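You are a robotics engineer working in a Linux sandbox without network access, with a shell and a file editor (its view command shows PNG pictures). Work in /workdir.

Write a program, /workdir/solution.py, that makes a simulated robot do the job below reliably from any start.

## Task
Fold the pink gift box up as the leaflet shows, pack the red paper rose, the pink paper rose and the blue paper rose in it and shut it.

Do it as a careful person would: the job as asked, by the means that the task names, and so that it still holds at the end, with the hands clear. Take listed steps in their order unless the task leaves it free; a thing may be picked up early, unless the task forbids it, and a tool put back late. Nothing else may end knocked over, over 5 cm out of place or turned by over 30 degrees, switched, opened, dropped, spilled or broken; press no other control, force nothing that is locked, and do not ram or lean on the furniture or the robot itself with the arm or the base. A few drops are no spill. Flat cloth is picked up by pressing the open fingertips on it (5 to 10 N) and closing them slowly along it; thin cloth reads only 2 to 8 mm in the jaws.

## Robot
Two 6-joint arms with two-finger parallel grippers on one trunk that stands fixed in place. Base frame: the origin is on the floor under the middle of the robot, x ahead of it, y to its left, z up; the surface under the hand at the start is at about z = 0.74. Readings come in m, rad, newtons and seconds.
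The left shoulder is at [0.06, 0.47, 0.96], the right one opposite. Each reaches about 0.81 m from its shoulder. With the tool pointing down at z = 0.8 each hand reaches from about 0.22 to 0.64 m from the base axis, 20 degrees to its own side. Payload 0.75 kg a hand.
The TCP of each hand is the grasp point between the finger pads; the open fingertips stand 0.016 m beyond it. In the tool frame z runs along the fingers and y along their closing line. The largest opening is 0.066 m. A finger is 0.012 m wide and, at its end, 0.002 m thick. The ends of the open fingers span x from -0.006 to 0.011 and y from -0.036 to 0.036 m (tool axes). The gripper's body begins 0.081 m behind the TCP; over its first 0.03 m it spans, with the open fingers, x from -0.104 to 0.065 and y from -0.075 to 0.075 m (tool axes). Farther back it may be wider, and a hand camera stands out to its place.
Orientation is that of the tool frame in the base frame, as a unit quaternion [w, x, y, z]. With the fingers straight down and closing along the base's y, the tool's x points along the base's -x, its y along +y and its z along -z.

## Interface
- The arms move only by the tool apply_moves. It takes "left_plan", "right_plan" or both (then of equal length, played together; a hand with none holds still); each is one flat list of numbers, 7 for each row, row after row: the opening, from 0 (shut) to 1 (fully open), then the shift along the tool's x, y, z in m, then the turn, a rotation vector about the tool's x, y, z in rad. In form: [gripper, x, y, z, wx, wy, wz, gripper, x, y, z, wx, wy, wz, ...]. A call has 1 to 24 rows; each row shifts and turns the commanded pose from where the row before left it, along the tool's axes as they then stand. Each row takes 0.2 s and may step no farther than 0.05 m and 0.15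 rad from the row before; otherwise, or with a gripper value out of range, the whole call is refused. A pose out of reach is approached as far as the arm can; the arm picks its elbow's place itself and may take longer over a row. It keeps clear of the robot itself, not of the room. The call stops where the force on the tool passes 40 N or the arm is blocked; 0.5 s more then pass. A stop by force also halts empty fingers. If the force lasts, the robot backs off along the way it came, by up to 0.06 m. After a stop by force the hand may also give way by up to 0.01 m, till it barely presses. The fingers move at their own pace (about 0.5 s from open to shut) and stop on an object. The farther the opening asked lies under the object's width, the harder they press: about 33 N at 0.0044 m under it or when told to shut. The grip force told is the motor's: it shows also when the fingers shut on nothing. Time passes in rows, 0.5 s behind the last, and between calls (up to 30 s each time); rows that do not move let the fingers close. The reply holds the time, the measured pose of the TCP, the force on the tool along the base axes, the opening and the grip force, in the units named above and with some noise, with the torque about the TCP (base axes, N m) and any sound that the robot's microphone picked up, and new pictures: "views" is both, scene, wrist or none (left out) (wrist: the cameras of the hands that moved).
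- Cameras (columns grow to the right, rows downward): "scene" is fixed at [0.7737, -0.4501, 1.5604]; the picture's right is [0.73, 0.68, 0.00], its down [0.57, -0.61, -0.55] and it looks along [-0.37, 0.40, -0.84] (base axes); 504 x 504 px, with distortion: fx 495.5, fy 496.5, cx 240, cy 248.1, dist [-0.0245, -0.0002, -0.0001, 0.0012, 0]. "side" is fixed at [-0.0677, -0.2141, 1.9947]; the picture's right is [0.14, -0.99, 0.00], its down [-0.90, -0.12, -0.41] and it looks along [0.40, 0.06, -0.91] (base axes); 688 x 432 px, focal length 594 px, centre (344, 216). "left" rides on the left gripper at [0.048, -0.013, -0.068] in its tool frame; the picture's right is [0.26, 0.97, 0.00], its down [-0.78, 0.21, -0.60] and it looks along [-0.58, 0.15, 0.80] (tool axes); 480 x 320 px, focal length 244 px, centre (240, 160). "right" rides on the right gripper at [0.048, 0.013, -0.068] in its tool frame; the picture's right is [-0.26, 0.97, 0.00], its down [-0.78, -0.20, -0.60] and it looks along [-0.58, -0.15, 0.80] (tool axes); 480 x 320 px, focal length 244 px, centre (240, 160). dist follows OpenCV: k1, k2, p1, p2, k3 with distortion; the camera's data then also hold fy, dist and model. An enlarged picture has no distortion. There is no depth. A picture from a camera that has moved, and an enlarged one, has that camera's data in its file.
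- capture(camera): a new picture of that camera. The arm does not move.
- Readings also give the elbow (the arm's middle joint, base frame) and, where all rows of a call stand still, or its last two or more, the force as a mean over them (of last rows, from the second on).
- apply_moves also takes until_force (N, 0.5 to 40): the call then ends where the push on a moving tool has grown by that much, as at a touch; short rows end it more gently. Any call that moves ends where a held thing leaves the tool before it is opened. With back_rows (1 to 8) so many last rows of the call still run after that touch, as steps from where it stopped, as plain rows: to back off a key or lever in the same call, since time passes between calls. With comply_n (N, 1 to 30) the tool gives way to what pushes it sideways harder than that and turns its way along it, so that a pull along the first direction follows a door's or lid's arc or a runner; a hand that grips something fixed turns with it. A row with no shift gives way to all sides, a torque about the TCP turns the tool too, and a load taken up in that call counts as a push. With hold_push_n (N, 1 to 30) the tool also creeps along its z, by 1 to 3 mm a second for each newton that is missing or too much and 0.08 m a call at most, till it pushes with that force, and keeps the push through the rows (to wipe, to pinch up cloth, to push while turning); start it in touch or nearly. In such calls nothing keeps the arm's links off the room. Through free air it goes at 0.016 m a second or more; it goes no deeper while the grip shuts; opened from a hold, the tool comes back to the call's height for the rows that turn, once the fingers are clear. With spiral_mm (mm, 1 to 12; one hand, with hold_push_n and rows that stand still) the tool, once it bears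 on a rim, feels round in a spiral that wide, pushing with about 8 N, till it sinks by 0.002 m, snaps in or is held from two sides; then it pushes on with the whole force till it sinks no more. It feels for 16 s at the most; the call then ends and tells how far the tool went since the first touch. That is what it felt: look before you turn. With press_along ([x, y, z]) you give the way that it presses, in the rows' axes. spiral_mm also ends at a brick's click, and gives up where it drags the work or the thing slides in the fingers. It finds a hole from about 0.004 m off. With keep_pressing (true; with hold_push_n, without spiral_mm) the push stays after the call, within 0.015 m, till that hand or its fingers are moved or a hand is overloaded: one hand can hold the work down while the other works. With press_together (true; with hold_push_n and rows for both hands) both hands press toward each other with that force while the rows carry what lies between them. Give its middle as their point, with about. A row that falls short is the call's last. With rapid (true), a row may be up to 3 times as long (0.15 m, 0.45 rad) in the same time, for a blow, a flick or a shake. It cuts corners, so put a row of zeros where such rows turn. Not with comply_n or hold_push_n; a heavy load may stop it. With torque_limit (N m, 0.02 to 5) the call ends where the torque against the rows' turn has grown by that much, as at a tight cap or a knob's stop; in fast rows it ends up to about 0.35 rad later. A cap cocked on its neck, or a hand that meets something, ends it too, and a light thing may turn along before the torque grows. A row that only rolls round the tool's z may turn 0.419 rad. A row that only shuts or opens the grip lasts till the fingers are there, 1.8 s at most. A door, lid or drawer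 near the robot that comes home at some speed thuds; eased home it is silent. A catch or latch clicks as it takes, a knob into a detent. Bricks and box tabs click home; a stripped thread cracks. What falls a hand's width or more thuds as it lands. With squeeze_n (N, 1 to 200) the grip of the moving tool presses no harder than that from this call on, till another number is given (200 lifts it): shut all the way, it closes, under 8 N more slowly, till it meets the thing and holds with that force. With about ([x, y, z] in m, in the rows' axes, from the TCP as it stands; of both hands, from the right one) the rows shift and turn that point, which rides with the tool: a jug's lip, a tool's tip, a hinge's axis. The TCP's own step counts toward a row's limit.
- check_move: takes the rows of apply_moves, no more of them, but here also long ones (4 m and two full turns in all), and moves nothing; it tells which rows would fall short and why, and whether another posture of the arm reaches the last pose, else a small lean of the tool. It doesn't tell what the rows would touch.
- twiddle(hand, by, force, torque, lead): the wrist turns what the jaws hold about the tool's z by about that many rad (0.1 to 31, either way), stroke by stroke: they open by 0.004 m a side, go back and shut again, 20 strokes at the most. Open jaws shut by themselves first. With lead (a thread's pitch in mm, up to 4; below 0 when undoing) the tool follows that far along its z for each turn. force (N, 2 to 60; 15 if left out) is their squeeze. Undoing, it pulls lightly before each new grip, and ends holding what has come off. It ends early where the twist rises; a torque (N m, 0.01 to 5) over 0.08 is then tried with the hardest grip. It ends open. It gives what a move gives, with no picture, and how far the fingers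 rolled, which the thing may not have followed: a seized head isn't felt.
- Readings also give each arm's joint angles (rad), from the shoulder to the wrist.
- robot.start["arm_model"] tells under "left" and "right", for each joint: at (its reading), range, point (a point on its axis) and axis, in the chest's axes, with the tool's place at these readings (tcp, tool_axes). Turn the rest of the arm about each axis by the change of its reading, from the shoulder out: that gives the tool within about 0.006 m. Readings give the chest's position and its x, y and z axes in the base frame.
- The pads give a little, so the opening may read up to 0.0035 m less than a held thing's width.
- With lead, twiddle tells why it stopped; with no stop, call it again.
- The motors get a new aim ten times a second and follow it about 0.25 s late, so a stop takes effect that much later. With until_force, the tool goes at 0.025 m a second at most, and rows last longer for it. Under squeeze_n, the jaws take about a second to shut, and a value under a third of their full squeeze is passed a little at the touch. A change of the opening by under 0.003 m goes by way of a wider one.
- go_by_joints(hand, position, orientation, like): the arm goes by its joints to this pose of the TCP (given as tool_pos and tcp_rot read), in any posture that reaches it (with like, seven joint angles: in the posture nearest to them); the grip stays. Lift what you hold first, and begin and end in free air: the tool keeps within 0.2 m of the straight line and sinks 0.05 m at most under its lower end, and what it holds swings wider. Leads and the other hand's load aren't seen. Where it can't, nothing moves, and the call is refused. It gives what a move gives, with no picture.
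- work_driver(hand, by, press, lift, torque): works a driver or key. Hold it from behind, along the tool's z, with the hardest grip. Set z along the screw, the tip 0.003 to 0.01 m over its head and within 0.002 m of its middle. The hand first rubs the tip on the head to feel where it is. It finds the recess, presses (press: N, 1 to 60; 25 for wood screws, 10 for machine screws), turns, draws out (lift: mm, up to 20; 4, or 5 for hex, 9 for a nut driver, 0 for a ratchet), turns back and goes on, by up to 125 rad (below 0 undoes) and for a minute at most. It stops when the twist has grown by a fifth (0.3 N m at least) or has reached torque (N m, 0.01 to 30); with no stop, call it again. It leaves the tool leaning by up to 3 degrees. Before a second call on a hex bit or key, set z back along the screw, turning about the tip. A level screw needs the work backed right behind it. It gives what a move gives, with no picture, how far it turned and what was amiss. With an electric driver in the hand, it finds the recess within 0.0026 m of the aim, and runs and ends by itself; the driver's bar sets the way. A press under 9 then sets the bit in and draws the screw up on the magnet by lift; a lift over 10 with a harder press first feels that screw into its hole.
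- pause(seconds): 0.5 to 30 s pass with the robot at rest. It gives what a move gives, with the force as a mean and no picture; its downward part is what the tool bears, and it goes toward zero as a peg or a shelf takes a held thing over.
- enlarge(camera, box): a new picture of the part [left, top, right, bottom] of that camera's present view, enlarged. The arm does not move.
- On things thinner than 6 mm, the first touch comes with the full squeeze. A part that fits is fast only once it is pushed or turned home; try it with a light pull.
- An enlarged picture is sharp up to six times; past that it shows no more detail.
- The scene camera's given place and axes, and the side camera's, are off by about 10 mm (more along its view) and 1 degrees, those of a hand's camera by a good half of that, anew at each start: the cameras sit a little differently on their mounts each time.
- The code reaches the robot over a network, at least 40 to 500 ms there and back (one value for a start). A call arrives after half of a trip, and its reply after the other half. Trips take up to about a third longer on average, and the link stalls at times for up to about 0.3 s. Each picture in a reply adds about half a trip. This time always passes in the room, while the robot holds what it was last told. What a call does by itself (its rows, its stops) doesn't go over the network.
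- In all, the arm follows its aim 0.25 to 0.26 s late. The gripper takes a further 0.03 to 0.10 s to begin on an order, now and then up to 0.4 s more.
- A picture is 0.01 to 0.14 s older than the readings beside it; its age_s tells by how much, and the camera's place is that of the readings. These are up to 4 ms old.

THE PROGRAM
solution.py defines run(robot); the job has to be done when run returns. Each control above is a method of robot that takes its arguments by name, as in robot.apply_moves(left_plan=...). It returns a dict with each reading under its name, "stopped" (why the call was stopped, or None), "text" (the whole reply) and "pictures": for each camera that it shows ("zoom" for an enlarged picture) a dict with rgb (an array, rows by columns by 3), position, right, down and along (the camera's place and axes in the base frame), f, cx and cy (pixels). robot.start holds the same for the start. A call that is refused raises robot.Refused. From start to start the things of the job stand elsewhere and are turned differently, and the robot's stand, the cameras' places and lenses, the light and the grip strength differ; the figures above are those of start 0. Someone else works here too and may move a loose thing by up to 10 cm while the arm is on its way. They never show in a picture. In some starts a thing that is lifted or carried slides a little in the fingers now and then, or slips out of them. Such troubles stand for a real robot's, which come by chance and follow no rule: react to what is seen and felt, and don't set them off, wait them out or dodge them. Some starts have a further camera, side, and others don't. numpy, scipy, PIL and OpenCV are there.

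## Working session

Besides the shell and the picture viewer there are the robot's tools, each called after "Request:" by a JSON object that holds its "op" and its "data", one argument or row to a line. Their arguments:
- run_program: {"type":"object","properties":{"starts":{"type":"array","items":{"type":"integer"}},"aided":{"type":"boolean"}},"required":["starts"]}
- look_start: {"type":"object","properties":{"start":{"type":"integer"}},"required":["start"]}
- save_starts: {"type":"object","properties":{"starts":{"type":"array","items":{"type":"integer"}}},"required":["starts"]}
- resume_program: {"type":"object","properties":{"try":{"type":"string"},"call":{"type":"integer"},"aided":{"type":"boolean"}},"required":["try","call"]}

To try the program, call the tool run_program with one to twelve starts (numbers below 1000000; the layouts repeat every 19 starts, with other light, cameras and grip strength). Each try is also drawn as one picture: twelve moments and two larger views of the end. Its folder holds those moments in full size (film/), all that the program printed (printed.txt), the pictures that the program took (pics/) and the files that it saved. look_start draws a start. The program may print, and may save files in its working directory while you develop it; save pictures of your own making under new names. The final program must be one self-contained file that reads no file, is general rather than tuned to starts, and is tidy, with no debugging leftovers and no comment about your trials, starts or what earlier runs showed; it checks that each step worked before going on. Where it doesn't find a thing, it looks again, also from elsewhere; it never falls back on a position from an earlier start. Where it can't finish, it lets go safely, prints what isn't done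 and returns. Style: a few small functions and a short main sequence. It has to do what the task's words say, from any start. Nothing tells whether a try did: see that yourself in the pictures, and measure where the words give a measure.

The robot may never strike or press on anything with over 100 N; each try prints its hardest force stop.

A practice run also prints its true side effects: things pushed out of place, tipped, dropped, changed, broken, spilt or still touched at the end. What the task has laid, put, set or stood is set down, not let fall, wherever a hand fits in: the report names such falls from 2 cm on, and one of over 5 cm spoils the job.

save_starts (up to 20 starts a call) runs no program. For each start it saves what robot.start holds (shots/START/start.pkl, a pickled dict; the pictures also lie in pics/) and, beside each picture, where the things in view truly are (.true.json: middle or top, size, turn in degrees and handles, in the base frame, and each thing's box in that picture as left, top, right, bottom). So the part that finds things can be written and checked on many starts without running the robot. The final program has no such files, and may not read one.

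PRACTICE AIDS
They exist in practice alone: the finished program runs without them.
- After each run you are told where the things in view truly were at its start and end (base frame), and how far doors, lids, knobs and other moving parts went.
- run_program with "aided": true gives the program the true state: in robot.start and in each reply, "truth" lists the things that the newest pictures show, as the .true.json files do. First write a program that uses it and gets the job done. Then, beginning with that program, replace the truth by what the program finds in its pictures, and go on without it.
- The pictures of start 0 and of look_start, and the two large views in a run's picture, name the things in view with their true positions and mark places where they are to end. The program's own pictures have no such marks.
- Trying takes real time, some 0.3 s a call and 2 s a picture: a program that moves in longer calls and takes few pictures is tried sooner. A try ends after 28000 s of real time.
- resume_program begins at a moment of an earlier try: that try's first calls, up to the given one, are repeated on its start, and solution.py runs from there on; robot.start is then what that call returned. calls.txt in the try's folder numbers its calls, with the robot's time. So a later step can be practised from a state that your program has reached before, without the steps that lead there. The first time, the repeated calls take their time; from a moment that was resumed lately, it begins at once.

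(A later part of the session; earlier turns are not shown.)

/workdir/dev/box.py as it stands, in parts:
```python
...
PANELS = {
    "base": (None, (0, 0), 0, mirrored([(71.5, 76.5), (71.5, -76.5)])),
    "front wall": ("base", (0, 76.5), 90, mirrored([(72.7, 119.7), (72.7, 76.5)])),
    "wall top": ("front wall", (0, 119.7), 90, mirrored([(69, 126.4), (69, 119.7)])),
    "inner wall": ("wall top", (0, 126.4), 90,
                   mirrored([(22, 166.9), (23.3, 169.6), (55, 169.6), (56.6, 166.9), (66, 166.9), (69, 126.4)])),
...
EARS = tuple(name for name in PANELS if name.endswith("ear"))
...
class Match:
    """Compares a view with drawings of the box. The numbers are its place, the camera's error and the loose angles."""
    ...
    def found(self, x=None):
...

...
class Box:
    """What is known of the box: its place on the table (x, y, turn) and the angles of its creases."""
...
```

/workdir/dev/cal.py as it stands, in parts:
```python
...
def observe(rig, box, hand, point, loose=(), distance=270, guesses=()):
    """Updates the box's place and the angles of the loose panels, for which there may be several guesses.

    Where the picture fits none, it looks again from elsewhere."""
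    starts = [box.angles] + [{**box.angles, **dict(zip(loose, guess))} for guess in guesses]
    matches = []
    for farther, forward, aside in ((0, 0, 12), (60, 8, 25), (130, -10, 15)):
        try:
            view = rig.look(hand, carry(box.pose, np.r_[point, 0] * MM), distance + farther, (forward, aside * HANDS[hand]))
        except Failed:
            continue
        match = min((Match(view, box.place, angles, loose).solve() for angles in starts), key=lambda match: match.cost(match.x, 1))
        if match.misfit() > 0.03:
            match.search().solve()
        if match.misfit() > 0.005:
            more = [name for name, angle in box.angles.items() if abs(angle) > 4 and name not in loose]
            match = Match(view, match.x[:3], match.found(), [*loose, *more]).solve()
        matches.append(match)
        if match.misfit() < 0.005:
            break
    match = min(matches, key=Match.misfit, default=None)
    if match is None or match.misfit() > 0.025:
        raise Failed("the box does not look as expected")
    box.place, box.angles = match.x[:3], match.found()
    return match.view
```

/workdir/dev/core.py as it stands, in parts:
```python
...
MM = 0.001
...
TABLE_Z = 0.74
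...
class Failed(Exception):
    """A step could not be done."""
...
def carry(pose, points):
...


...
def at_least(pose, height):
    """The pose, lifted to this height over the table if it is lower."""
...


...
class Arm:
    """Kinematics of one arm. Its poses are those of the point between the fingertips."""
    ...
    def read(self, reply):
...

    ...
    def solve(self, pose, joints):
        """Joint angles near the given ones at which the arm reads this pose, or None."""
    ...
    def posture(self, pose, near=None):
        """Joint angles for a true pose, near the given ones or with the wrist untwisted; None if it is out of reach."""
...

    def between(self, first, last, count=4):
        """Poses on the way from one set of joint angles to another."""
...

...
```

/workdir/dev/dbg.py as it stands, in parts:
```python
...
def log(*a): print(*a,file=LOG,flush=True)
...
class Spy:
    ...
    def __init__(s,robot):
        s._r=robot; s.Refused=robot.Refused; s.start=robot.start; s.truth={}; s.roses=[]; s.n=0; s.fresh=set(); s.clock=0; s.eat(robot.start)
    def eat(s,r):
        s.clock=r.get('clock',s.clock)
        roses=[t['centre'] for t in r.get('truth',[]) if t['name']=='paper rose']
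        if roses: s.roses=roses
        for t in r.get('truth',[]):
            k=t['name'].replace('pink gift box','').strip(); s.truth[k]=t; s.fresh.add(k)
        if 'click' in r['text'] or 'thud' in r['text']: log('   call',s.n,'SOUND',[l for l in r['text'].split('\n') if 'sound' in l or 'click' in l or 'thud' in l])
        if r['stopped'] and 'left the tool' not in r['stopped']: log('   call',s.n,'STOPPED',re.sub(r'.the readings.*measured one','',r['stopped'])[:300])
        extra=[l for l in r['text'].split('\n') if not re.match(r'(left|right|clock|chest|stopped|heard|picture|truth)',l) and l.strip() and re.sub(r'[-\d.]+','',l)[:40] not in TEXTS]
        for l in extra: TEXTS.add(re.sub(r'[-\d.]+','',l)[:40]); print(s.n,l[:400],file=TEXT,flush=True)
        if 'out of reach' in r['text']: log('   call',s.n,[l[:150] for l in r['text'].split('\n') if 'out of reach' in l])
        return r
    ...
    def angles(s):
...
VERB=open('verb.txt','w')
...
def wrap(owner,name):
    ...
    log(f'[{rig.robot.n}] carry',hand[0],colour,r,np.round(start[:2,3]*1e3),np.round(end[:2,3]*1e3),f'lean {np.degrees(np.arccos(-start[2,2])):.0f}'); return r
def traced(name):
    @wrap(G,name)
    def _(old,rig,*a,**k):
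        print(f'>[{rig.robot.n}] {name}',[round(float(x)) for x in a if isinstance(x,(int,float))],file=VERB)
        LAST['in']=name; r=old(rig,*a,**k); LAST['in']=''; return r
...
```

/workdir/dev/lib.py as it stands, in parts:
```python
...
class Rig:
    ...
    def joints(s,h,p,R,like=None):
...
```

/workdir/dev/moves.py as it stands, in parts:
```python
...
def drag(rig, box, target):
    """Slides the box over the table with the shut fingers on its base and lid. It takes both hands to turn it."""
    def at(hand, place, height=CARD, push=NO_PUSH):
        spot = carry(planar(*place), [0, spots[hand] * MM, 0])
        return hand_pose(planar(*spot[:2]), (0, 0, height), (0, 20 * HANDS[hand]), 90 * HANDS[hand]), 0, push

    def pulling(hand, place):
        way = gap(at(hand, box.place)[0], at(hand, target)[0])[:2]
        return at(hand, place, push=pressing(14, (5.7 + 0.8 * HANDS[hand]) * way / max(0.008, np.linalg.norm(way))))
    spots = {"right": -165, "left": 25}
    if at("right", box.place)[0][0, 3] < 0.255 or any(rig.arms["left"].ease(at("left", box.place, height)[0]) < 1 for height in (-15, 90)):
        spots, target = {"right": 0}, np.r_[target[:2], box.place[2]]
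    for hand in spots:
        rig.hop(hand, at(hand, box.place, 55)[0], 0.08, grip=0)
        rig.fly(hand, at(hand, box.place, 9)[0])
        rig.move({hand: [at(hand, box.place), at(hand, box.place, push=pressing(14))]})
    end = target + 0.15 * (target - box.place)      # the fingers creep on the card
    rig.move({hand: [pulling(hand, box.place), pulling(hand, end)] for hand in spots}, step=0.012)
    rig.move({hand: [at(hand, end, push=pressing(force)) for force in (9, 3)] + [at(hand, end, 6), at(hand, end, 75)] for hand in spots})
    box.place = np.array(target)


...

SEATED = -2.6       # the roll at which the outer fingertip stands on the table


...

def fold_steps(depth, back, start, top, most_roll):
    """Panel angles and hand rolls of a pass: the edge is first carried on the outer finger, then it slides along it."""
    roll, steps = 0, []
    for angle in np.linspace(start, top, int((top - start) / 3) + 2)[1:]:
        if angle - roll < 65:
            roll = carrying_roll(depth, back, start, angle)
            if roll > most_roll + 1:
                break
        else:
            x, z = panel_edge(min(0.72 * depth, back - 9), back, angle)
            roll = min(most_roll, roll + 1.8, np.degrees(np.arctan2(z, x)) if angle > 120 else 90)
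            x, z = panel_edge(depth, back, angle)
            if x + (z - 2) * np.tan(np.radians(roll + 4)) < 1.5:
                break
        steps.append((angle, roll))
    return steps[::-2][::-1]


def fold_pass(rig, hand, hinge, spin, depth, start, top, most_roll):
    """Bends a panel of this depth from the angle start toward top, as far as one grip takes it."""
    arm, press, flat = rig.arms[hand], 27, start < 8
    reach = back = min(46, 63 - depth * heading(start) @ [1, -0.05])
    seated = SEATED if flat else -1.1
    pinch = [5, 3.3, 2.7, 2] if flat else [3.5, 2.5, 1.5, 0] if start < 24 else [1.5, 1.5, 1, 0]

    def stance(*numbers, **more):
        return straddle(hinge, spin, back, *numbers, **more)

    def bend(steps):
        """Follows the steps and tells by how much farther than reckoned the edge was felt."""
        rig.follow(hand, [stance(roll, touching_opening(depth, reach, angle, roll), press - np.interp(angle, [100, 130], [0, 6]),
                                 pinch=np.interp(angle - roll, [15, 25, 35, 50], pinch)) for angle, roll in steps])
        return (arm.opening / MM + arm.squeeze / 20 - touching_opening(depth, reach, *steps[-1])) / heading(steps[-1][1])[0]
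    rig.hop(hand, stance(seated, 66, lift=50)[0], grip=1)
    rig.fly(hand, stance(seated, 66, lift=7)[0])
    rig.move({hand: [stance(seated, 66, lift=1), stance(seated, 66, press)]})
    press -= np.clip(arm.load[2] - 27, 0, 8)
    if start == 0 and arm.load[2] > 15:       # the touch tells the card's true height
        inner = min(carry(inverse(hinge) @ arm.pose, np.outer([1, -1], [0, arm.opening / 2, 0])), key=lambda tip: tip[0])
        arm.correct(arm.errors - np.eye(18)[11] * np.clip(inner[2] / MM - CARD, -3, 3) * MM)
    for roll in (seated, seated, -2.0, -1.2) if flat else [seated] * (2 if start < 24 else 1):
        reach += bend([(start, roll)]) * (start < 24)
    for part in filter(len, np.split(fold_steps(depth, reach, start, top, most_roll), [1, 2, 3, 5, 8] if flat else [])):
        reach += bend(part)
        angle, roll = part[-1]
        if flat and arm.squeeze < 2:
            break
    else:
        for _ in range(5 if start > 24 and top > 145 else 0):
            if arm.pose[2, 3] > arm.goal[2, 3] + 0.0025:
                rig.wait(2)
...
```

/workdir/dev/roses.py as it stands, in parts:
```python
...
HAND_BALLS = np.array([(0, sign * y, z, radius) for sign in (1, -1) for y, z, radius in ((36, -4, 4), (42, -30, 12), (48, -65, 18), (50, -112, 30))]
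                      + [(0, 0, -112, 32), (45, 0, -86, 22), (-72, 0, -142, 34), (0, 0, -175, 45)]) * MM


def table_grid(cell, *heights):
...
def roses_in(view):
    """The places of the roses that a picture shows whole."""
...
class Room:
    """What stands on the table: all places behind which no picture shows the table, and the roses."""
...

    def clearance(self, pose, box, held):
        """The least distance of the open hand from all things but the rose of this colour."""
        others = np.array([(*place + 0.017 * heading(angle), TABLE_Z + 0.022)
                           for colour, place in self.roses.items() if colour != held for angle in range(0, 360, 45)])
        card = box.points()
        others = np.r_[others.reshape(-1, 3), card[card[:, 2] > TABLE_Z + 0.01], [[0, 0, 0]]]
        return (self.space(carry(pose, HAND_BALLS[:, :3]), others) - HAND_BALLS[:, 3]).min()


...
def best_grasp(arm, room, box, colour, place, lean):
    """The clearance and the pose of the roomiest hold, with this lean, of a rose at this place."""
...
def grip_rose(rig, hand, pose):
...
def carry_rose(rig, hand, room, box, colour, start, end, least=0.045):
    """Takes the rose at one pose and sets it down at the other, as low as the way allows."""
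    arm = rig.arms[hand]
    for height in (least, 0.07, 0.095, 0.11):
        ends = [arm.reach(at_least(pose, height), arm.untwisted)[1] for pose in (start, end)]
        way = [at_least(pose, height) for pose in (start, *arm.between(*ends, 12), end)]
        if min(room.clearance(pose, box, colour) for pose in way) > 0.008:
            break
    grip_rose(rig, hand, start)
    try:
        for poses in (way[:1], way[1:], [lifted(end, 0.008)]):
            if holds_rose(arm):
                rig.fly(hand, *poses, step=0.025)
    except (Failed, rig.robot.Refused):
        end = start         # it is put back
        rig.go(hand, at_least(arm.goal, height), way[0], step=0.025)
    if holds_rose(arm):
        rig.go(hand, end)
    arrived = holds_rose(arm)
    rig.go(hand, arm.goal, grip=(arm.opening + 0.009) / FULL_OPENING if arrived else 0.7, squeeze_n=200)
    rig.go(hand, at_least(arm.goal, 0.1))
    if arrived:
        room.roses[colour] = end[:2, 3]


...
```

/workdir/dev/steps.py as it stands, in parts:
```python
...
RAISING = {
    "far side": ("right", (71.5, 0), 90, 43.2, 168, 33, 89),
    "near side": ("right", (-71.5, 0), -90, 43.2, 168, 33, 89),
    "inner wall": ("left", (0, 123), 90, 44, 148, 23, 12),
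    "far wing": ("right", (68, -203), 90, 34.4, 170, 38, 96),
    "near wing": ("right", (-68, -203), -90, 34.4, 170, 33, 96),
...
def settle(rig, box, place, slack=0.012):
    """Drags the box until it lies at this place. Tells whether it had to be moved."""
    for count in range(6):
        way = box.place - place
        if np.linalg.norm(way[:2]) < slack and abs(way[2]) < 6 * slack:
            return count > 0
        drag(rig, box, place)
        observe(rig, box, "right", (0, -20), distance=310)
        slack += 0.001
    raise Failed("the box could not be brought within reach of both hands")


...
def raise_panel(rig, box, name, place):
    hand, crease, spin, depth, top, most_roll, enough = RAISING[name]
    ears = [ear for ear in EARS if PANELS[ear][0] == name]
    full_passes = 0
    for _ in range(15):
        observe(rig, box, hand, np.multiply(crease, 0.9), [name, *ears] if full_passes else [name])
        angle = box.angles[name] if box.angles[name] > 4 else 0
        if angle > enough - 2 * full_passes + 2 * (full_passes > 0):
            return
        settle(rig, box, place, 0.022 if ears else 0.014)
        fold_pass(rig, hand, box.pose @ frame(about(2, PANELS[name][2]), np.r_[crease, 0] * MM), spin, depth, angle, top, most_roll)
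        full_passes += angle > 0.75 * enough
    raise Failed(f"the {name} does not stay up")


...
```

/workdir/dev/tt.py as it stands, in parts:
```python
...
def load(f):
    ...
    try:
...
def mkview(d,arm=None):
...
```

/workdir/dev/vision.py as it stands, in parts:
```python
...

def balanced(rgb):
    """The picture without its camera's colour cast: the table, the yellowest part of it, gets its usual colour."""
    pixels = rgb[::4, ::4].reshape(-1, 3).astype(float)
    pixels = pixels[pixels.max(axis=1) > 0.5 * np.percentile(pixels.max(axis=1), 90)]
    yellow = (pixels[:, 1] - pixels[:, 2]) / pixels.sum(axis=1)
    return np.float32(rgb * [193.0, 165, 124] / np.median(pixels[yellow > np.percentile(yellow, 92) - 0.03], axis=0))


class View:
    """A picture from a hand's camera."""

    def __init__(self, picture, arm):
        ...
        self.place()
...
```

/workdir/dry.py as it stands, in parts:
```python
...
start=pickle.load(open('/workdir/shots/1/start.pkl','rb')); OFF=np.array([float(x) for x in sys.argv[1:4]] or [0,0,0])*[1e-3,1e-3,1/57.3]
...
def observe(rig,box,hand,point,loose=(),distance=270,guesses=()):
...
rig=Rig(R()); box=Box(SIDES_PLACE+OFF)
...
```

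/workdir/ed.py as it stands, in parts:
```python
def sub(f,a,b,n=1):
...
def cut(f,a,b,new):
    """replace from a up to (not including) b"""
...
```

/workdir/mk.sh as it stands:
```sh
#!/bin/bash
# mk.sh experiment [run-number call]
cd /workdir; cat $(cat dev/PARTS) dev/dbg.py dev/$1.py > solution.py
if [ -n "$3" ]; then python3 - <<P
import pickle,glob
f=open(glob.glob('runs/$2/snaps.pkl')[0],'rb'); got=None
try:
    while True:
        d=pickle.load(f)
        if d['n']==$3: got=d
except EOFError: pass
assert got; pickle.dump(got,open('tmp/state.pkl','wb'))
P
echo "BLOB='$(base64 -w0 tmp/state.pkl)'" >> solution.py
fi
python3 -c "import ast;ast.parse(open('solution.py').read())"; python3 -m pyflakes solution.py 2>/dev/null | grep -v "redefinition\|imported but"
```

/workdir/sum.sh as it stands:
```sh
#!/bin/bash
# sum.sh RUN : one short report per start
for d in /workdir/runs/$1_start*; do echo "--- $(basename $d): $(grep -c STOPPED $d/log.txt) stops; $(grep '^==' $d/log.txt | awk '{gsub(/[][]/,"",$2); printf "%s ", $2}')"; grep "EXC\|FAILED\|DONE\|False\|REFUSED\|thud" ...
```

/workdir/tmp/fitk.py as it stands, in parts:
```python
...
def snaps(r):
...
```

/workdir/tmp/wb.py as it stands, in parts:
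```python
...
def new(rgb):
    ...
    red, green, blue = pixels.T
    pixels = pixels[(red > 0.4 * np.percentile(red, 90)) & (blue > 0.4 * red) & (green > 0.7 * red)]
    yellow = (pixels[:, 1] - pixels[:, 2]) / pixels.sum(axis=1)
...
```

```bash
cd /workdir; sed -i 's/(blue > 0.4 \* red) & (green > 0.7 \* red)/(blue > 0.34 * red) \& (green > 0.62 * red)/' tmp/wb.py; python3 tmp/wb.py | grep "start3\|start4\|start17\|start0"; ls shots | wc -l; cat ed.py; cat tmp/t5.py; cat dry.py | head -60
```

```text
070_start0  l G/R 88-90 B/R 67-71 R 150-201 (old B/R 64-71) | r G/R 87-88 B/R 66-70 R 183-203 (old B/R 66-70) |
070_start3  l G/R 70-71 B/R 43-46 R 162-203 (old B/R 42-46) | r G/R 84-86 B/R 58-62 R 150-190 (old B/R 58-62) |
075_start0  l G/R 88-90 B/R 67-71 R 154-214 (old B/R 64-71) | r G/R 86-88 B/R 65-71 R 171-212 (old B/R 65-71) |
075_start17  l G/R 80-82 B/R 57-60 R 153-206 (old B/R 50-60) | r G/R 81-82 B/R 56-59 R 174-224 (old B/R 57-60) |
075_start4  l G/R 85-87 B/R 62-67 R 155-228 (old B/R 28-68) | r G/R 79-80 B/R 55-58 R 168-228 (old B/R 55-58) |
19
def sub(f,a,b,n=1):
    f='/workdir/'+(f if '.' in f else f'dev/{f}.py'); s=open(f).read(); assert s.count(a)>=1,(f,a); open(f,'w').write(s.replace(a,b) if n==0 else s.replace(a,b,n))
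def cut(f,a,b,new):
    """replace from a up to (not including) b"""
    f='/workdir/'+(f if '.' in f else f'dev/{f}.py'); s=open(f).read(); i=s.index(a); j=s.index(b,i+1) if b else len(s); open(f,'w').write(s[:i]+new+s[j:])
exec(open('/workdir/dev/tt.py').read())
class Rg: 
    def park(s,h): pass
def sight_rose(*a): pass
def carry_rose(rig,hand,room,box,colour,start,end): print('  carry',hand,colour,np.round(start[:2,3]*1e3),np.round(end[:2,3]*1e3),round(np.degrees(np.arccos(-start[2,2]))),round(room.clearance(start,box,colour)*1e3),round(room.clearance(end,box,colour)*1e3)); room.roses[colour]=end[:2,3]
for run in sys.argv[1:]:
    d=[d for d in load(f'/workdir/runs/{run}/snaps.pkl') if d['extra']['stage']=='clear'][0]; print(run); t=time.time()
    rig=Rg(); rig.arms={}
    for h,a in d['arms'].items(): rig.arms[h]=Arm.__new__(Arm); vars(rig.arms[h]).update(a)
    box=Box(0); vars(box).update(d['extra']['box']); room=Room.__new__(Room); vars(room).update(d['extra']['room'])
    try:
        clear_roses(rig,room,box); print('  cleared',round(time.time()-t))
        box.place=np.array(LID_PLACE); box.angles.update(dict.fromkeys(WALLS+EARS+FRONT+('far wing','near wing'),90)); box.angles.update({'back wall':42,'flap':60})
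        for c,slot in zip(ROSES,SLOTS):
            for _ in range(4):
                cl,st,_,lean=first_grasp(rig,room,box,c,room.roses[c],['left'],LEANS[:2])
                if cl<0: move_rose(rig,room,box,c,[(box.points(),.06)])
                else: print('  pack',c,lean,round(cl*1e3)); room.roses[c]=carry(box.pose,np.r_[slot,0]*MM)[:2]; break
    except Failed as e: print('  FAILED',e)
"""dry.py [dx dy dtheta]: all folding steps on a purely kinematic stand-in; reports reach errors and clearance to glue/pompom places."""
import sys,pickle,numpy as np
for p in open('/workdir/dev/PARTS').read().split(): exec(open('/workdir/'+p).read())
start=pickle.load(open('/workdir/shots/1/start.pkl','rb')); OFF=np.array([float(x) for x in sys.argv[1:4]] or [0,0,0])*[1e-3,1e-3,1/57.3]
GLUE=[(.42,.175),(.46,.175)]; worst={}; STEP=['']; INFO=['']
class R:
    class Refused(Exception): pass
    def __init__(s): s.a={h:Arm(start,h) for h in HANDS}; s.start=start; s.t=0
    def reply(s):
        r=dict(start,stopped=None,text='')
        for h,a in s.a.items():
            t=a.aim@frame(origin=-TIP); x,y,z,w=Rotation.from_matrix(t[:3,:3]).as_quat(); q=np.zeros(7); q[a.used]=a.joints
            r.update({h+'_tool_pos':t[:3,3],h+'_tcp_rot':[w,x,y,z],h+'_joint angles':q,h+'_opening':a.grip*.066,h+'_gripper_force':5})
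        return r
    def apply_moves(s,left_plan=None,right_plan=None,**k):
        s.t+=.7+len(left_plan or right_plan)/35
        for h,p in (('left',left_plan),('right',right_plan)):
            if p is None: continue
            a=s.a[h]
            for r in np.reshape(p,(-1,7)):
                assert np.linalg.norm(r[1:4])<=.05 and np.linalg.norm(r[4:])<=.15,r
                a.aim=a.aim@frame(origin=-TIP)@frame(turn(r[4:]),r[1:4])@frame(origin=TIP); a.grip=r[0]
                q=a.solve(a.aim,a.joints)
                if q is None: print('aim out of reach',STEP,h,a.aim[:3,3])
                else: a.joints=q
        return s.reply()
    def go_by_joints(s,**k): return s.reply()
    def pause(s,seconds): s.t+=seconds; return s.reply()
    def capture(s,camera): return dict(pictures=start['pictures'])
def View(*a): return None
oldrow=Arm.row; GOAL={}
def note(k,d):
    if d<worst.get(k,(9,))[0]: worst[k]=(d,STEP[0]+' '+INFO[0])
def row(a,pose,grip,push):
    r=oldrow(a,pose,grip,push); B=HAND_BALLS.copy(); B[[0,1,4,5],1]-=np.sign(B[[0,1,4,5],1])*.033*(1-grip); P=carry(pose,B[:,:3]); GOAL[a.name]=P; INFO[0]=f'{a.name} {np.round((pose[:3,3]-[0,0,.74])*1e3)} z{np.round(pose[:3,2],1)} x{np.round(pose[:3,0],1)} g{grip:.1f}'
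    for g in GLUE:
        for n,c,rad,top in (('glue',g,.015,.854),('pom',np.add(g,(-.13,.025)),.024,.765)):
            note((n,g,STEP[0]),(np.hypot(np.maximum(np.linalg.norm(P[:,:2]-c,axis=1)-rad,0),np.maximum(P[:,2]-top,0))-B[:,3]).min())
    if len(GOAL)==2: note(('hands',STEP[0].split()[0]),(np.linalg.norm(GOAL['left'][:,None]-GOAL['right'],axis=2)-B[:,3]-B[:,3,None]).min())
    note('q5',abs(a.planned[4])/57.3*57.3/17.45)
    return r
Arm.row=row
TR=dict.fromkeys(EARS,-42)
def observe(rig,box,hand,point,loose=(),distance=270,guesses=()):
    rig.look(hand,carry(box.pose,np.r_[point,0]*MM),distance,(0,12*HANDS[hand])); box.angles.update({k:np.float64(TR.get(k,0)) for k in loose})
def after(name,f):
    old=globals()[name]
    def new(*a,**k): base=STEP[0]; STEP[0]=base+' '+name; old(*a,**k); f(*a); STEP[0]=base
    globals()[name]=new
NAME=['']
after('fold_pass',lambda rig,h,hi,sp,d,st,top,r: TR.update({NAME[0]:{0:20,20:55,55:92,92:100}[int(st)] if NAME[0]!='flap' or st==0 else 60}))
after('fold_ear',lambda rig,h,box,s,e,st: TR.update({f"{'far' if s>0 else 'near'} {'front' if e>0 else 'back'} ear":85}))
after('raise_front',lambda *a: TR.update(zip(FRONT,(40,8,41)))); after('lock_front',lambda *a: TR.update(zip(FRONT,LOCKED)))
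after('lift_lid',lambda *a: TR.update({'back wall':26})); after('push_lid',lambda *a: TR.update({'back wall':43})); after('tuck_flap',lambda *a: TR.update({'back wall':88,'lid':92}))
after('drag',lambda rig,box,t: setattr(box,'place',box.place+OFF*[1,1,.1]))
rig=Rig(R()); box=Box(SIDES_PLACE+OFF)
def do(name,f,*a):
    STEP[0]=name.replace(' ','_'); NAME[0]=name; t=rig.robot.t
    try: f(rig,box,*a)
    except Failed as e: print('FAILED',STEP,e)
```

```bash
cd /workdir; grep "carry\|^red" runs/075_start17/log.txt; python3 - <<'E'
exec(open('/workdir/dev/tt.py').read())
S=load('runs/075_start17/snaps.pkl')
for d in S:
    print(d['n'],d['extra']['stage'],[(k,np.round(np.array(t['centre'][:2])*1e3),round(t['yaw'])) for k,t in d['truth'].items() if 'glue' in k])
print([k for k in S[0]['truth']])
S=load('runs/075_start4/snaps.pkl')
for d in S[:2]+S[-1:]:
    print(d['n'],d['extra']['stage'],[(k,np.round(np.array(t['centre'][:2])*1e3),round(t['yaw'])) for k,t in d['truth'].items() if 'glue' in k])
E
```

```text
red[435. -21.]e4 pink[518. -10.]e3 blue[406.  94.]e4
[124] carry l blue True [407.  93.] [525.  90.] lean 12
[140] carry l pink True [520. -11.] [495. 240.] lean 24
[156] carry l red True [437. -22.] [285. 300.] lean 12
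[1516] carry l red True [287. 302.] [288. -95.] lean 12
[1536] carry l pink True [494. 239.] [328. -63.] lean 24
[1556] carry l blue True [525.  91.] [289. -35.] lean 12
108 clear the roses off the work place [('glue applicator', array([470., 175.]), -90)]
156 lay the blank out [('glue applicator', array([470., 175.]), -90)]
289 raise the far side [('glue applicator', array([470., 175.]), -90)]
415 raise the near side [('glue applicator', array([470., 175.]), -90)]
744 fold the back ears [('glue applicator', array([470., 175.]), -90)]
809 fold the front ears [('glue applicator', array([470., 175.]), -90)]
853 fold and lock the front [('glue applicator', array([470., 175.]), -90)]
1175 raise the far wing [('glue applicator', array([470., 175.]), -90)]
1265 raise the near wing [('glue applicator', array([470., 175.]), -90)]
1374 raise the flap [('glue applicator', array([470., 175.]), -90)]
1439 raise the back wall [('glue applicator', array([470., 175.]), -90)]
1492 pack the roses [('glue applicator', array([470., 175.]), -90)]
1560 shut the lid [('glue applicator', array([470., 175.]), -99)]
1601 DONE [('glue applicator', array([470., 175.]), -99)]
['', 'paper rose', 'inside', 'glue applicator', 'front wall', 'right front ear', 'right side', 'wall top', 'inner wall', 'fringed pompom', 'left front ear', 'left side', 'back wall', 'right back ear', 'dotted tin lid', 'loop petal', 'right lid wing', 'lid', 'lid flap', 'left back ear', 'left lid wing', 'leaflet']
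108 clear the roses off the work place [('glue applicator', array([420., 175.]), -90)]
177 lay the blank out [('glue applicator', array([420., 175.]), -97)]
1387 FAILED [('glue applicator', array([420., 175.]), -96)]
```

```bash
cd /workdir; cat > tmp/e.py <<'E'
exec(open('/workdir/ed.py').read())
cut('vision','def balanced(rgb):','class View:','''def balanced(rgb):
    """The picture without its camera's colour cast: the table, the yellowest of its pale parts, gets its usual colour."""
    pixels = rgb[::4, ::4].reshape(-1, 3).astype(float)
    red, green, blue = pixels.T
    pixels = pixels[(red > 0.4 * np.percentile(red, 90)) & (green > 0.62 * red) & (blue > 0.34 * red)]
    yellow = (pixels[:, 1] - pixels[:, 2]) / pixels.sum(axis=1)
    return np.float32(rgb * [193.0, 165, 124] / np.median(pixels[yellow > np.percentile(yellow, 92) - 0.03], axis=0))


''')
sub('roses','''(0, 0, -175, 45)]) * MM
''','''(0, 0, -175, 45)]) * MM
LOADED_BALLS = np.r_[HAND_BALLS, [(0, 0, -0.012, 0.024)]]       # with a rose in it
''')
sub('roses','''    def clearance(self, pose, box, held):
        """The least distance of the open hand from all things but the rose of this colour."""''','''    def clearance(self, pose, box, held, balls=HAND_BALLS):
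        """The least distance of the hand from all things but the rose of this colour."""''')
sub('roses','''carry(pose, HAND_BALLS[:, :3]), others) - HAND_BALLS[:, 3]).min()''','''carry(pose, balls[:, :3]), others) - balls[:, 3]).min()''')
cut('roses','def carry_rose(','    grip_rose(rig, hand, start)','''def rose_way(arm, room, box, colour, start, end, least):
    """The lowest clear way from over one pose to over the other, or else the highest that the arm reaches."""
    way = None
    for height in (least, 0.07, 0.095, 0.12, 0.135, 0.15):
        ends = [arm.posture(at_least(pose, height)) for pose in (start, end)]
        if any(joints is None or joints[4] < 0.1 for joints in ends):
            break
        way = [at_least(pose, height) for pose in (start, *arm.between(*ends, 12), end)]
        if min(room.clearance(pose, box, colour, LOADED_BALLS) for pose in way) > 0.008:
            break
    if way is None:
        raise Failed(f"the {colour} rose cannot be carried there")
    return way


def carry_rose(rig, hand, room, box, colour, start, end, least=0.045):
    """Takes the rose at one pose and sets it down at the other."""
    arm = rig.arms[hand]
    way = rose_way(arm, room, box, colour, start, end, least)
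''')
sub('roses','''at_least(arm.goal, height), way[0], step=0.025)''','''at_least(arm.goal, way[0][2, 3] - TABLE_Z), way[0], step=0.025)''')
sub('cal','''            more = [name for name, angle in box.angles.items() if abs(angle) > 4 and name not in loose]
            match = Match(view, match.x[:3], match.found(), [*loose, *more]).solve()
''','''            angles = match.found()
            more = [name for name in PANELS if name not in loose and (abs(angles[name]) > 4 or name in EARS and angles[PANELS[name][0]] > 60)]
            match = Match(view, match.x[:3], angles, [*loose, *more]).solve()
''')
sub('steps','''    full_passes = 0
    for _ in range(15):
        observe(rig, box, hand, np.multiply(crease, 0.9), [name, *ears] if full_passes else [name])
''','''    full_passes = lifts = 0
    for _ in range(20):
        observe(rig, box, hand, np.multiply(crease, 0.9), [name, *ears] if box.angles[name] > 50 else [name])
''')
sub('steps','''spin, depth, angle, top, most_roll)
''','''spin, depth, angle, top, most_roll, lifts)
        lifts += angle < 8
''')
sub('steps','for count in range(6):\n        way','for count in range(8):\n        way')
sub('moves','''    end = target + 0.15 * (target - box.place)      # the fingers creep on the card
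''','''    end = target + np.clip((target - box.place) * [0.15, 0.15, 0.5], -0.15, 0.15)      # the fingers creep on the card
''')
sub('moves','most_roll):\n    """Bends','most_roll, lifts):\n    """Bends')
sub('moves','''    seated = SEATED if flat else -1.1
''','''    seated, checks = LIFTS[(lifts + SHIFT[0]) % len(LIFTS)] if flat else (-1.1, [])
''')
sub('moves','''SEATED = -2.6       # the roll at which the outer fingertip stands on the table
''','''LIFTS = [(-2.6, [1, 2, 3, 5, 8]), (-2.6, [2, 8]), (-3.6, [2, 8]), (-3.6, [1, 2, 3, 5, 8])]
SHIFT = [0]
''')
sub('moves','(seated, seated, -2.0, -1.2) if flat','(seated, seated, (seated - 1.4) / 2, -1.2) if flat')
sub('moves','[1, 2, 3, 5, 8] if flat else [])):','checks)):')
sub('dbg',"if 'click' in r['text']","""for t in r.get('truth',[]):
            if t['name'] in ('glue applicator','fringed pompom','dotted tin lid'):
                p=np.r_[np.array(t['centre'][:2])*1e3,t.get('yaw',0)]; o=s.others.setdefault(t['name'],p)
                if np.abs(p-o).max()>1.5: log('   call',s.n,'MOVED',t['name'],p-o); s.others[t['name']]=p
        if 'click' in r['text']""")
sub('dbg','s.truth={};','s.truth={}; s.others={};')
sub('dbg',"def traced(name):","""@wrap(G,'raise_panel')
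def _(old,rig,box,name,place):
    SHIFT[0]=list(RAISING).index(name)+int(rig.robot.start['left_tool_pos'][0]*1e4); old(rig,box,name,place)
@wrap(G,'fold_pass')
def _(old,rig,hand,hinge,spin,depth,start,top,most,lifts):
    if start<8: print('variant',(lifts+SHIFT[0])%len(LIFTS),file=VERB)
    old(rig,hand,hinge,spin,depth,start,top,most,lifts)
def traced(name):""")
E
python3 tmp/e.py; sed -i 's/"EXC\\|/"MOVED\\|EXC\\|/' sum.sh; python3 - <<'E'
exec(open('/workdir/dev/tt.py').read())
class Rg: pass
L=load('runs/075_start4/looks.pkl')
for i in (108,110): print(roses_in(mkview(L[i])))
for run,c,s,e,lean in (('075_start4','red',(.333,.097),(.45,.255),12),('075_start17','pink',(.494,.239),(.328,-.063),24)):
    d=load(f'/workdir/runs/{run}/snaps.pkl')[0]; arm=Arm.__new__(Arm); vars(arm).update(d['arms']['left'])
    box=Box(0); vars(box).update(d['extra']['box']); room=Room.__new__(Room); vars(room).update(d['extra']['room'])
    a,b=[best_grasp(arm,room,box,c,np.array(p),lean)[1] for p in (s,e)]
    w=rose_way(arm,room,box,c,a,b,.045); print(w[0][2,3]-.74,min(room.clearance(p,box,c,LOADED_BALLS) for p in w))
E
sed -i 's/lambda rig,h,hi,sp,d,st,top,r:/lambda rig,h,hi,sp,d,st,top,r,n:/' dry.py; python3 dry.py | tail -8
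```

```text
{'red': array([0.4, 0.3])}
{'red': array([0.4, 0.3])}
0.15000000000000002 0.00442826891098402
0.15000000000000002 0.012535313226241969
('glue', (0.42, 0.175), 'inner_wall raise_front') 21 inner_wall raise_front left [310. 104.  10.] z[ 0.1 -0.3 -0.9] x[-1.  -0.  -0.1] g0.4
('pom', (0.42, 0.175), 'inner_wall raise_front') 13 inner_wall raise_front left [310. 104.  10.] z[ 0.1 -0.3 -0.9] x[-1.  -0.  -0.1] g0.4
('pom', (0.46, 0.175), 'inner_wall raise_front') 15 inner_wall raise_front left [310. 104.  10.] z[ 0.1 -0.3 -0.9] x[-1.  -0.  -0.1] g0.4
('glue', (0.42, 0.175), 'far_wing drag') 23 far_wing drag left [381.  -2.   2.] z[-0.  -0.3 -0.9] x[ 0.  -0.9  0.3] g0.0
('glue', (0.42, 0.175), 'back_wall drag') 29 back_wall drag left [375.  -5.   2.] z[-0.  -0.3 -0.9] x[ 0.  -0.9  0.3] g0.0
('glue', (0.42, 0.175), 'shut') 21 shut left [350.  23.  47.] z[-0.  -0.6 -0.8] x[ 0.  -0.8  0.6] g0.0
('hands', 'shut') -6 shut tuck_flap left [305.   3. 118.] z[ 0.  -0.7 -0.7] x[-1. -0.  0.] g0.5
('glue', (0.42, 0.175), 'shut tuck_flap') 18 shut tuck_flap left [350.  73.  67.] z[-0.  -0.6 -0.8] x[ 0.  -0.8  0.6] g0.0
```

```bash
cd /workdir; ./mk.sh full
```

```text
(no output)
```

Request:
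{"op": "run_program", "data": {
  "starts": [3,7,8,11,12,14,15,16,18,23,32,17],
  "aided": true
}}

```text
start 3: the program ran to its end; ended at 2291 s after 1207 calls; force stops 10, the hardest at 40 N; side effects: none; picture: runs/076_start3/film.png
truly, at the start (base frame, m): pink gift box middle [0.416, -0.093, 0.741], turned 164.0 degrees; paper rose middle [0.567, 0.172, 0.753], turned 148.0 degrees; pink gift box inside top [0.416, -0.094, 0.743], turned 164.0 degrees; paper rose middle [0.292, 0.107, 0.754], turned -71.0 degrees; paper rose middle [0.609, 0.079, 0.754], turned -119.0 degrees; glue applicator middle [0.47, 0.325, 0.804], turned -90.0 degrees; fringed pompom middle [0.34, 0.35, 0.751], turned 90.0 degrees; pink gift box right front ear middle [0.354, 0.029, 0.741], turned to -0.0 degrees (shut 90.0, open 0.0); pink gift box right side middle [0.327, -0.067, 0.741], turned to 0.0 degrees (shut 90.0, open 0.0); pink gift box inner wall middle [0.457, 0.049, 0.741], turned to 0.0 degrees (shut 90.0, open 0.0); pink gift box right back ear middle [0.3, -0.161, 0.741], turned to 0.0 degrees (shut 90.0, open 0.0); pink gift box wall top middle [0.45, 0.026, 0.741], turned to 0.0 degrees (shut 90.0, open 0.0); pink gift box back wall middle [0.389, -0.187, 0.741], turned to -0.0 degrees (shut 90.0, open 0.0); pink gift box front wall middle [0.443, 0.002, 0.741], turned to -0.0 degrees (shut 90.0, open 0.0); pink gift box right lid wing middle [0.282, -0.256, 0.741], turned to 0.0 degrees (shut 90.0, open 0.0); pink gift box lid middle [0.363, -0.277, 0.741], turned to 0.0 degrees (shut 90.0, open 0.0)
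truly, at the end (base frame, m): pink gift box middle [0.291, -0.046, 0.741], turned -178.0 degrees; paper rose middle [0.274, -0.091, 0.756], turned 135.0 degrees; pink gift box inside top [0.291, -0.048, 0.743], turned -178.0 degrees; paper rose middle [0.313, -0.055, 0.757], turned -84.0 degrees; paper rose middle [0.273, -0.024, 0.757], turned 160.0 degrees; fringed pompom middle [0.34, 0.35, 0.751], turned 90.0 degrees; glue applicator middle [0.47, 0.325, 0.804], turned -90.0 degrees; dotted tin lid middle [0.425, 0.475, 0.752], turned -90.0 degrees; pink gift box wall top middle [0.289, 0.028, 0.785], turned to 81.9 degrees (shut 90.0, open 0.0); pink gift box front wall middle [0.289, 0.031, 0.763], turned to 89.4 degrees (shut 90.0, open 0.0); pink gift box left front ear middle [0.334, 0.029, 0.763], turned to 89.5 degrees (shut 90.0, open 0.0); pink gift box inner wall middle [0.289, 0.024, 0.764], turned to 97.1 degrees (shut 90.0, open 0.0); pink gift box right front ear middle [0.245, 0.026, 0.762], turned to 89.6 degrees (shut 90.0, open 0.0); pink gift box lid flap middle [0.289, 0.019, 0.767], turned to 86.4 degrees (shut 90.0, open 0.0); pink gift box back wall middle [0.293, -0.123, 0.763], turned to 87.2 degrees (shut 90.0, open 0.0); pink gift box right back ear middle [0.247, -0.12, 0.762], turned to 89.4 degrees (shut 90.0, open 0.0)
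truly, parts that move: pink gift box right front ear turns from 90 (shut) to 0 (open) degrees: -0 at the start, -76.6 to 149.2 on the way, 89.6 at the end; pink gift box right side turns from 90 (shut) to 0 (open) degrees: 0 at the start, 0 to 162.1 on the way, 91.4 at the end; pink gift box inner wall turns from 90 (shut) to 0 (open) degrees: 0 at the start, -0.1 to 132 on the way, 97.1 at the end; pink gift box right back ear turns from 90 (shut) to 0 (open) degrees: 0 at the start, -77.1 to 149.7 on the way, 89.4 at the end; pink gift box wall top turns from 90 (shut) to 0 (open) degrees: 0 at the start, -0.1 to 84.4 on the way, 81.9 at the end; pink gift box back wall turns from 90 (shut) to 0 (open) degrees: -0 at the start, -1 to 90.6 on the way, 87.2 at the end; pink gift box front wall turns from 90 (shut) to 0 (open) degrees: -0 at the start, -0.2 to 90.7 on the way, 89.4 at the end; pink gift box right lid wing turns from 90 (shut) to 0 (open) degrees: 0 at the start, 0 to 170.3 on the way, 101.1 at the end

start 7: the program ran to its end; ended at 2126 s after 1122 calls; force stops 8, the hardest at 40 N; side effects: none; picture: runs/076_start7/film.png
truly, at the start (base frame, m): pink gift box middle [0.298, -0.078, 0.741], turned 156.0 degrees; paper rose middle [0.272, 0.147, 0.753], turned -61.0 degrees; pink gift box inside top [0.298, -0.08, 0.743], turned 156.0 degrees; paper rose middle [0.414, 0.213, 0.754], turned 1.0 degrees; paper rose middle [0.35, 0.26, 0.754], turned 3.0 degrees; glue applicator middle [0.42, 0.325, 0.804], turned -90.0 degrees; pink gift box front wall middle [0.339, 0.011, 0.741], turned to -0.0 degrees (shut 90.0, open 0.0); pink gift box right side middle [0.214, -0.04, 0.741], turned to 0.0 degrees (shut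 90.0, open 0.0); pink gift box right front ear middle [0.255, 0.051, 0.741], turned to -0.0 degrees (shut 90.0, open 0.0); fringed pompom middle [0.29, 0.35, 0.751], turned 90.0 degrees; pink gift box wall top middle [0.349, 0.034, 0.741], turned to 0.0 degrees (shut 90.0, open 0.0); pink gift box inner wall middle [0.359, 0.056, 0.741], turned to 0.0 degrees (shut 90.0, open 0.0); pink gift box left side middle [0.383, -0.117, 0.741], turned to -0.0 degrees (shut 90.0, open 0.0); pink gift box back wall middle [0.258, -0.168, 0.741], turned to -0.0 degrees (shut 90.0, open 0.0); pink gift box left front ear middle [0.424, -0.025, 0.741], turned to -0.0 degrees (shut 90.0, open 0.0); pink gift box right back ear middle [0.174, -0.129, 0.741], turned to 0.0 degrees (shut 90.0, open 0.0)
truly, at the end (base frame, m): pink gift box middle [0.298, -0.043, 0.741], turned 179.0 degrees; pink gift box inside top [0.298, -0.044, 0.743], turned 179.0 degrees; paper rose middle [0.318, -0.052, 0.757], turned -97.0 degrees; paper rose middle [0.278, -0.017, 0.757], turned -15.0 degrees; glue applicator middle [0.42, 0.325, 0.804], turned -90.0 degrees; fringed pompom middle [0.29, 0.35, 0.751], turned 90.0 degrees; dotted tin lid middle [0.375, 0.475, 0.752], turned -90.0 degrees; pink gift box wall top middle [0.3, 0.031, 0.785], turned to 79.1 degrees (shut 90.0, open 0.0); pink gift box front wall middle [0.3, 0.034, 0.763], turned to 89.4 degrees (shut 90.0, open 0.0); pink gift box inner wall middle [0.3, 0.027, 0.765], turned to 99.8 degrees (shut 90.0, open 0.0); pink gift box left front ear middle [0.344, 0.03, 0.763], turned to 89.5 degrees (shut 90.0, open 0.0); pink gift box lid flap middle [0.3, 0.023, 0.765], turned to 86.0 degrees (shut 90.0, open 0.0); pink gift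 box back wall middle [0.297, -0.12, 0.763], turned to 87.2 degrees (shut 90.0, open 0.0); loop petal middle [0.279, 0.6, 0.751], turned -6.0 degrees; pink gift box left back ear middle [0.345, -0.117, 0.763], turned to 89.3 degrees (shut 90.0, open 0.0); pink gift box right back ear middle [0.25, -0.115, 0.763], turned to 89.4 degrees (shut 90.0, open 0.0)
truly, parts that move: pink gift box front wall turns from 90 (shut) to 0 (open) degrees: -0 at the start, -0.2 to 90.7 on the way, 89.4 at the end; pink gift box right side turns from 90 (shut) to 0 (open) degrees: 0 at the start, 0 to 162 on the way, 90 at the end; pink gift box right front ear turns from 90 (shut) to 0 (open) degrees: -0 at the start, -76.5 to 150.2 on the way, 89.6 at the end; pink gift box wall top turns from 90 (shut) to 0 (open) degrees: 0 at the start, -0.4 to 81.4 on the way, 79.1 at the end; pink gift box inner wall turns from 90 (shut) to 0 (open) degrees: 0 at the start, -0.1 to 132 on the way, 99.8 at the end; pink gift box left side turns from 90 (shut) to 0 (open) degrees: -0 at the start, -0 to 148.3 on the way, 89.2 at the end; pink gift box back wall turns from 90 (shut) to 0 (open) degrees: -0 at the start, -1.9 to 90.6 on the way, 87.2 at the end; pink gift box left front ear turns from 90 (shut) to 0 (open) degrees: -0 at the start, -27.8 to 148.8 on the way, 89.5 at the end

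start 8: the program ran to its end; ended at 2684 s after 1252 calls; force stops 8, the hardest at 44 N; side effects: none; picture: runs/076_start8/film.png
truly, at the start (base frame, m): pink gift box middle [0.371, -0.074, 0.741], turned 170.0 degrees; paper rose middle [0.531, 0.149, 0.753], turned -80.0 degrees; pink gift box inside top [0.371, -0.075, 0.743], turned 170.0 degrees; paper rose middle [0.406, 0.214, 0.754], turned 23.0 degrees; paper rose middle [0.299, 0.179, 0.754], turned -28.0 degrees; glue applicator middle [0.42, 0.325, 0.804], turned -90.0 degrees; fringed pompom middle [0.29, 0.35, 0.751], turned 90.0 degrees; pink gift box back wall middle [0.354, -0.171, 0.741], turned to -0.0 degrees (shut 90.0, open 0.0); pink gift box right back ear middle [0.263, -0.154, 0.741], turned to 0.0 degrees (shut 90.0, open 0.0); pink gift box right side middle [0.279, -0.058, 0.741], turned to 0.0 degrees (shut 90.0, open 0.0); pink gift box left back ear middle [0.446, -0.186, 0.741], turned to 0.0 degrees (shut 90.0, open 0.0); pink gift box left side middle [0.463, -0.09, 0.741], turned to 0.0 degrees (shut 90.0, open 0.0); pink gift box lid middle [0.338, -0.262, 0.741], turned to 0.0 degrees (shut 90.0, open 0.0); pink gift box right lid wing middle [0.255, -0.25, 0.741], turned to 0.0 degrees (shut 90.0, open 0.0); pink gift box front wall middle [0.388, 0.023, 0.741], turned to -0.0 degrees (shut 90.0, open 0.0); dotted tin lid middle [0.375, 0.475, 0.752], turned -90.0 degrees
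truly, at the end (base frame, m): pink gift box middle [0.309, -0.049, 0.741], turned 180.0 degrees; paper rose middle [0.287, -0.094, 0.756], turned -95.0 degrees; pink gift box inside top [0.309, -0.051, 0.743], turned 180.0 degrees; paper rose middle [0.329, -0.06, 0.757], turned -4.0 degrees; paper rose middle [0.289, -0.024, 0.757], turned -17.0 degrees; glue applicator middle [0.42, 0.325, 0.804], turned -90.0 degrees; fringed pompom middle [0.29, 0.35, 0.751], turned 90.0 degrees; dotted tin lid middle [0.375, 0.475, 0.752], turned -90.0 degrees; pink gift box wall top middle [0.31, 0.024, 0.785], turned to 88.5 degrees (shut 90.0, open 0.0); pink gift box front wall middle [0.31, 0.028, 0.763], turned to 89.3 degrees (shut 90.0, open 0.0); pink gift box right front ear middle [0.266, 0.025, 0.763], turned to 89.6 degrees (shut 90.0, open 0.0); pink gift box inner wall middle [0.31, 0.021, 0.763], turned to 90.6 degrees (shut 90.0, open 0.0); pink gift box lid flap middle [0.31, 0.016, 0.768], turned to 86.7 degrees (shut 90.0, open 0.0); pink gift box left front ear middle [0.355, 0.024, 0.763], turned to 89.5 degrees (shut 90.0, open 0.0); pink gift box back wall middle [0.309, -0.127, 0.763], turned to 87.1 degrees (shut 90.0, open 0.0); pink gift box right back ear middle [0.262, -0.122, 0.763], turned to 89.4 degrees (shut 90.0, open 0.0)
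truly, parts that move: pink gift box back wall turns from 90 (shut) to 0 (open) degrees: -0 at the start, -1.5 to 90.6 on the way, 87.1 at the end; pink gift box right back ear turns from 90 (shut) to 0 (open) degrees: 0 at the start, -77.6 to 150.4 on the way, 89.4 at the end; pink gift box right side turns from 90 (shut) to 0 (open) degrees: 0 at the start, 0 to 162.2 on the way, 90.7 at the end; pink gift box left back ear turns from 90 (shut) to 0 (open) degrees: 0 at the start, -12.6 to 150.4 on the way, 89.3 at the end; pink gift box left side turns from 90 (shut) to 0 (open) degrees: 0 at the start, 0 to 142.1 on the way, 89.1 at the end; pink gift box lid turns from 90 (shut) to 0 (open) degrees: 0 at the start, -0.5 to 92.7 on the way, 92.7 at the end; pink gift box right lid wing turns from 90 (shut) to 0 (open) degrees: 0 at the start, 0 to 162.8 on the way, 95.8 at the end; pink gift box front wall turns from 90 (shut) to 0 (open) degrees: -0 at the start, -0.2 to 90.7 on the way, 89.3 at the end

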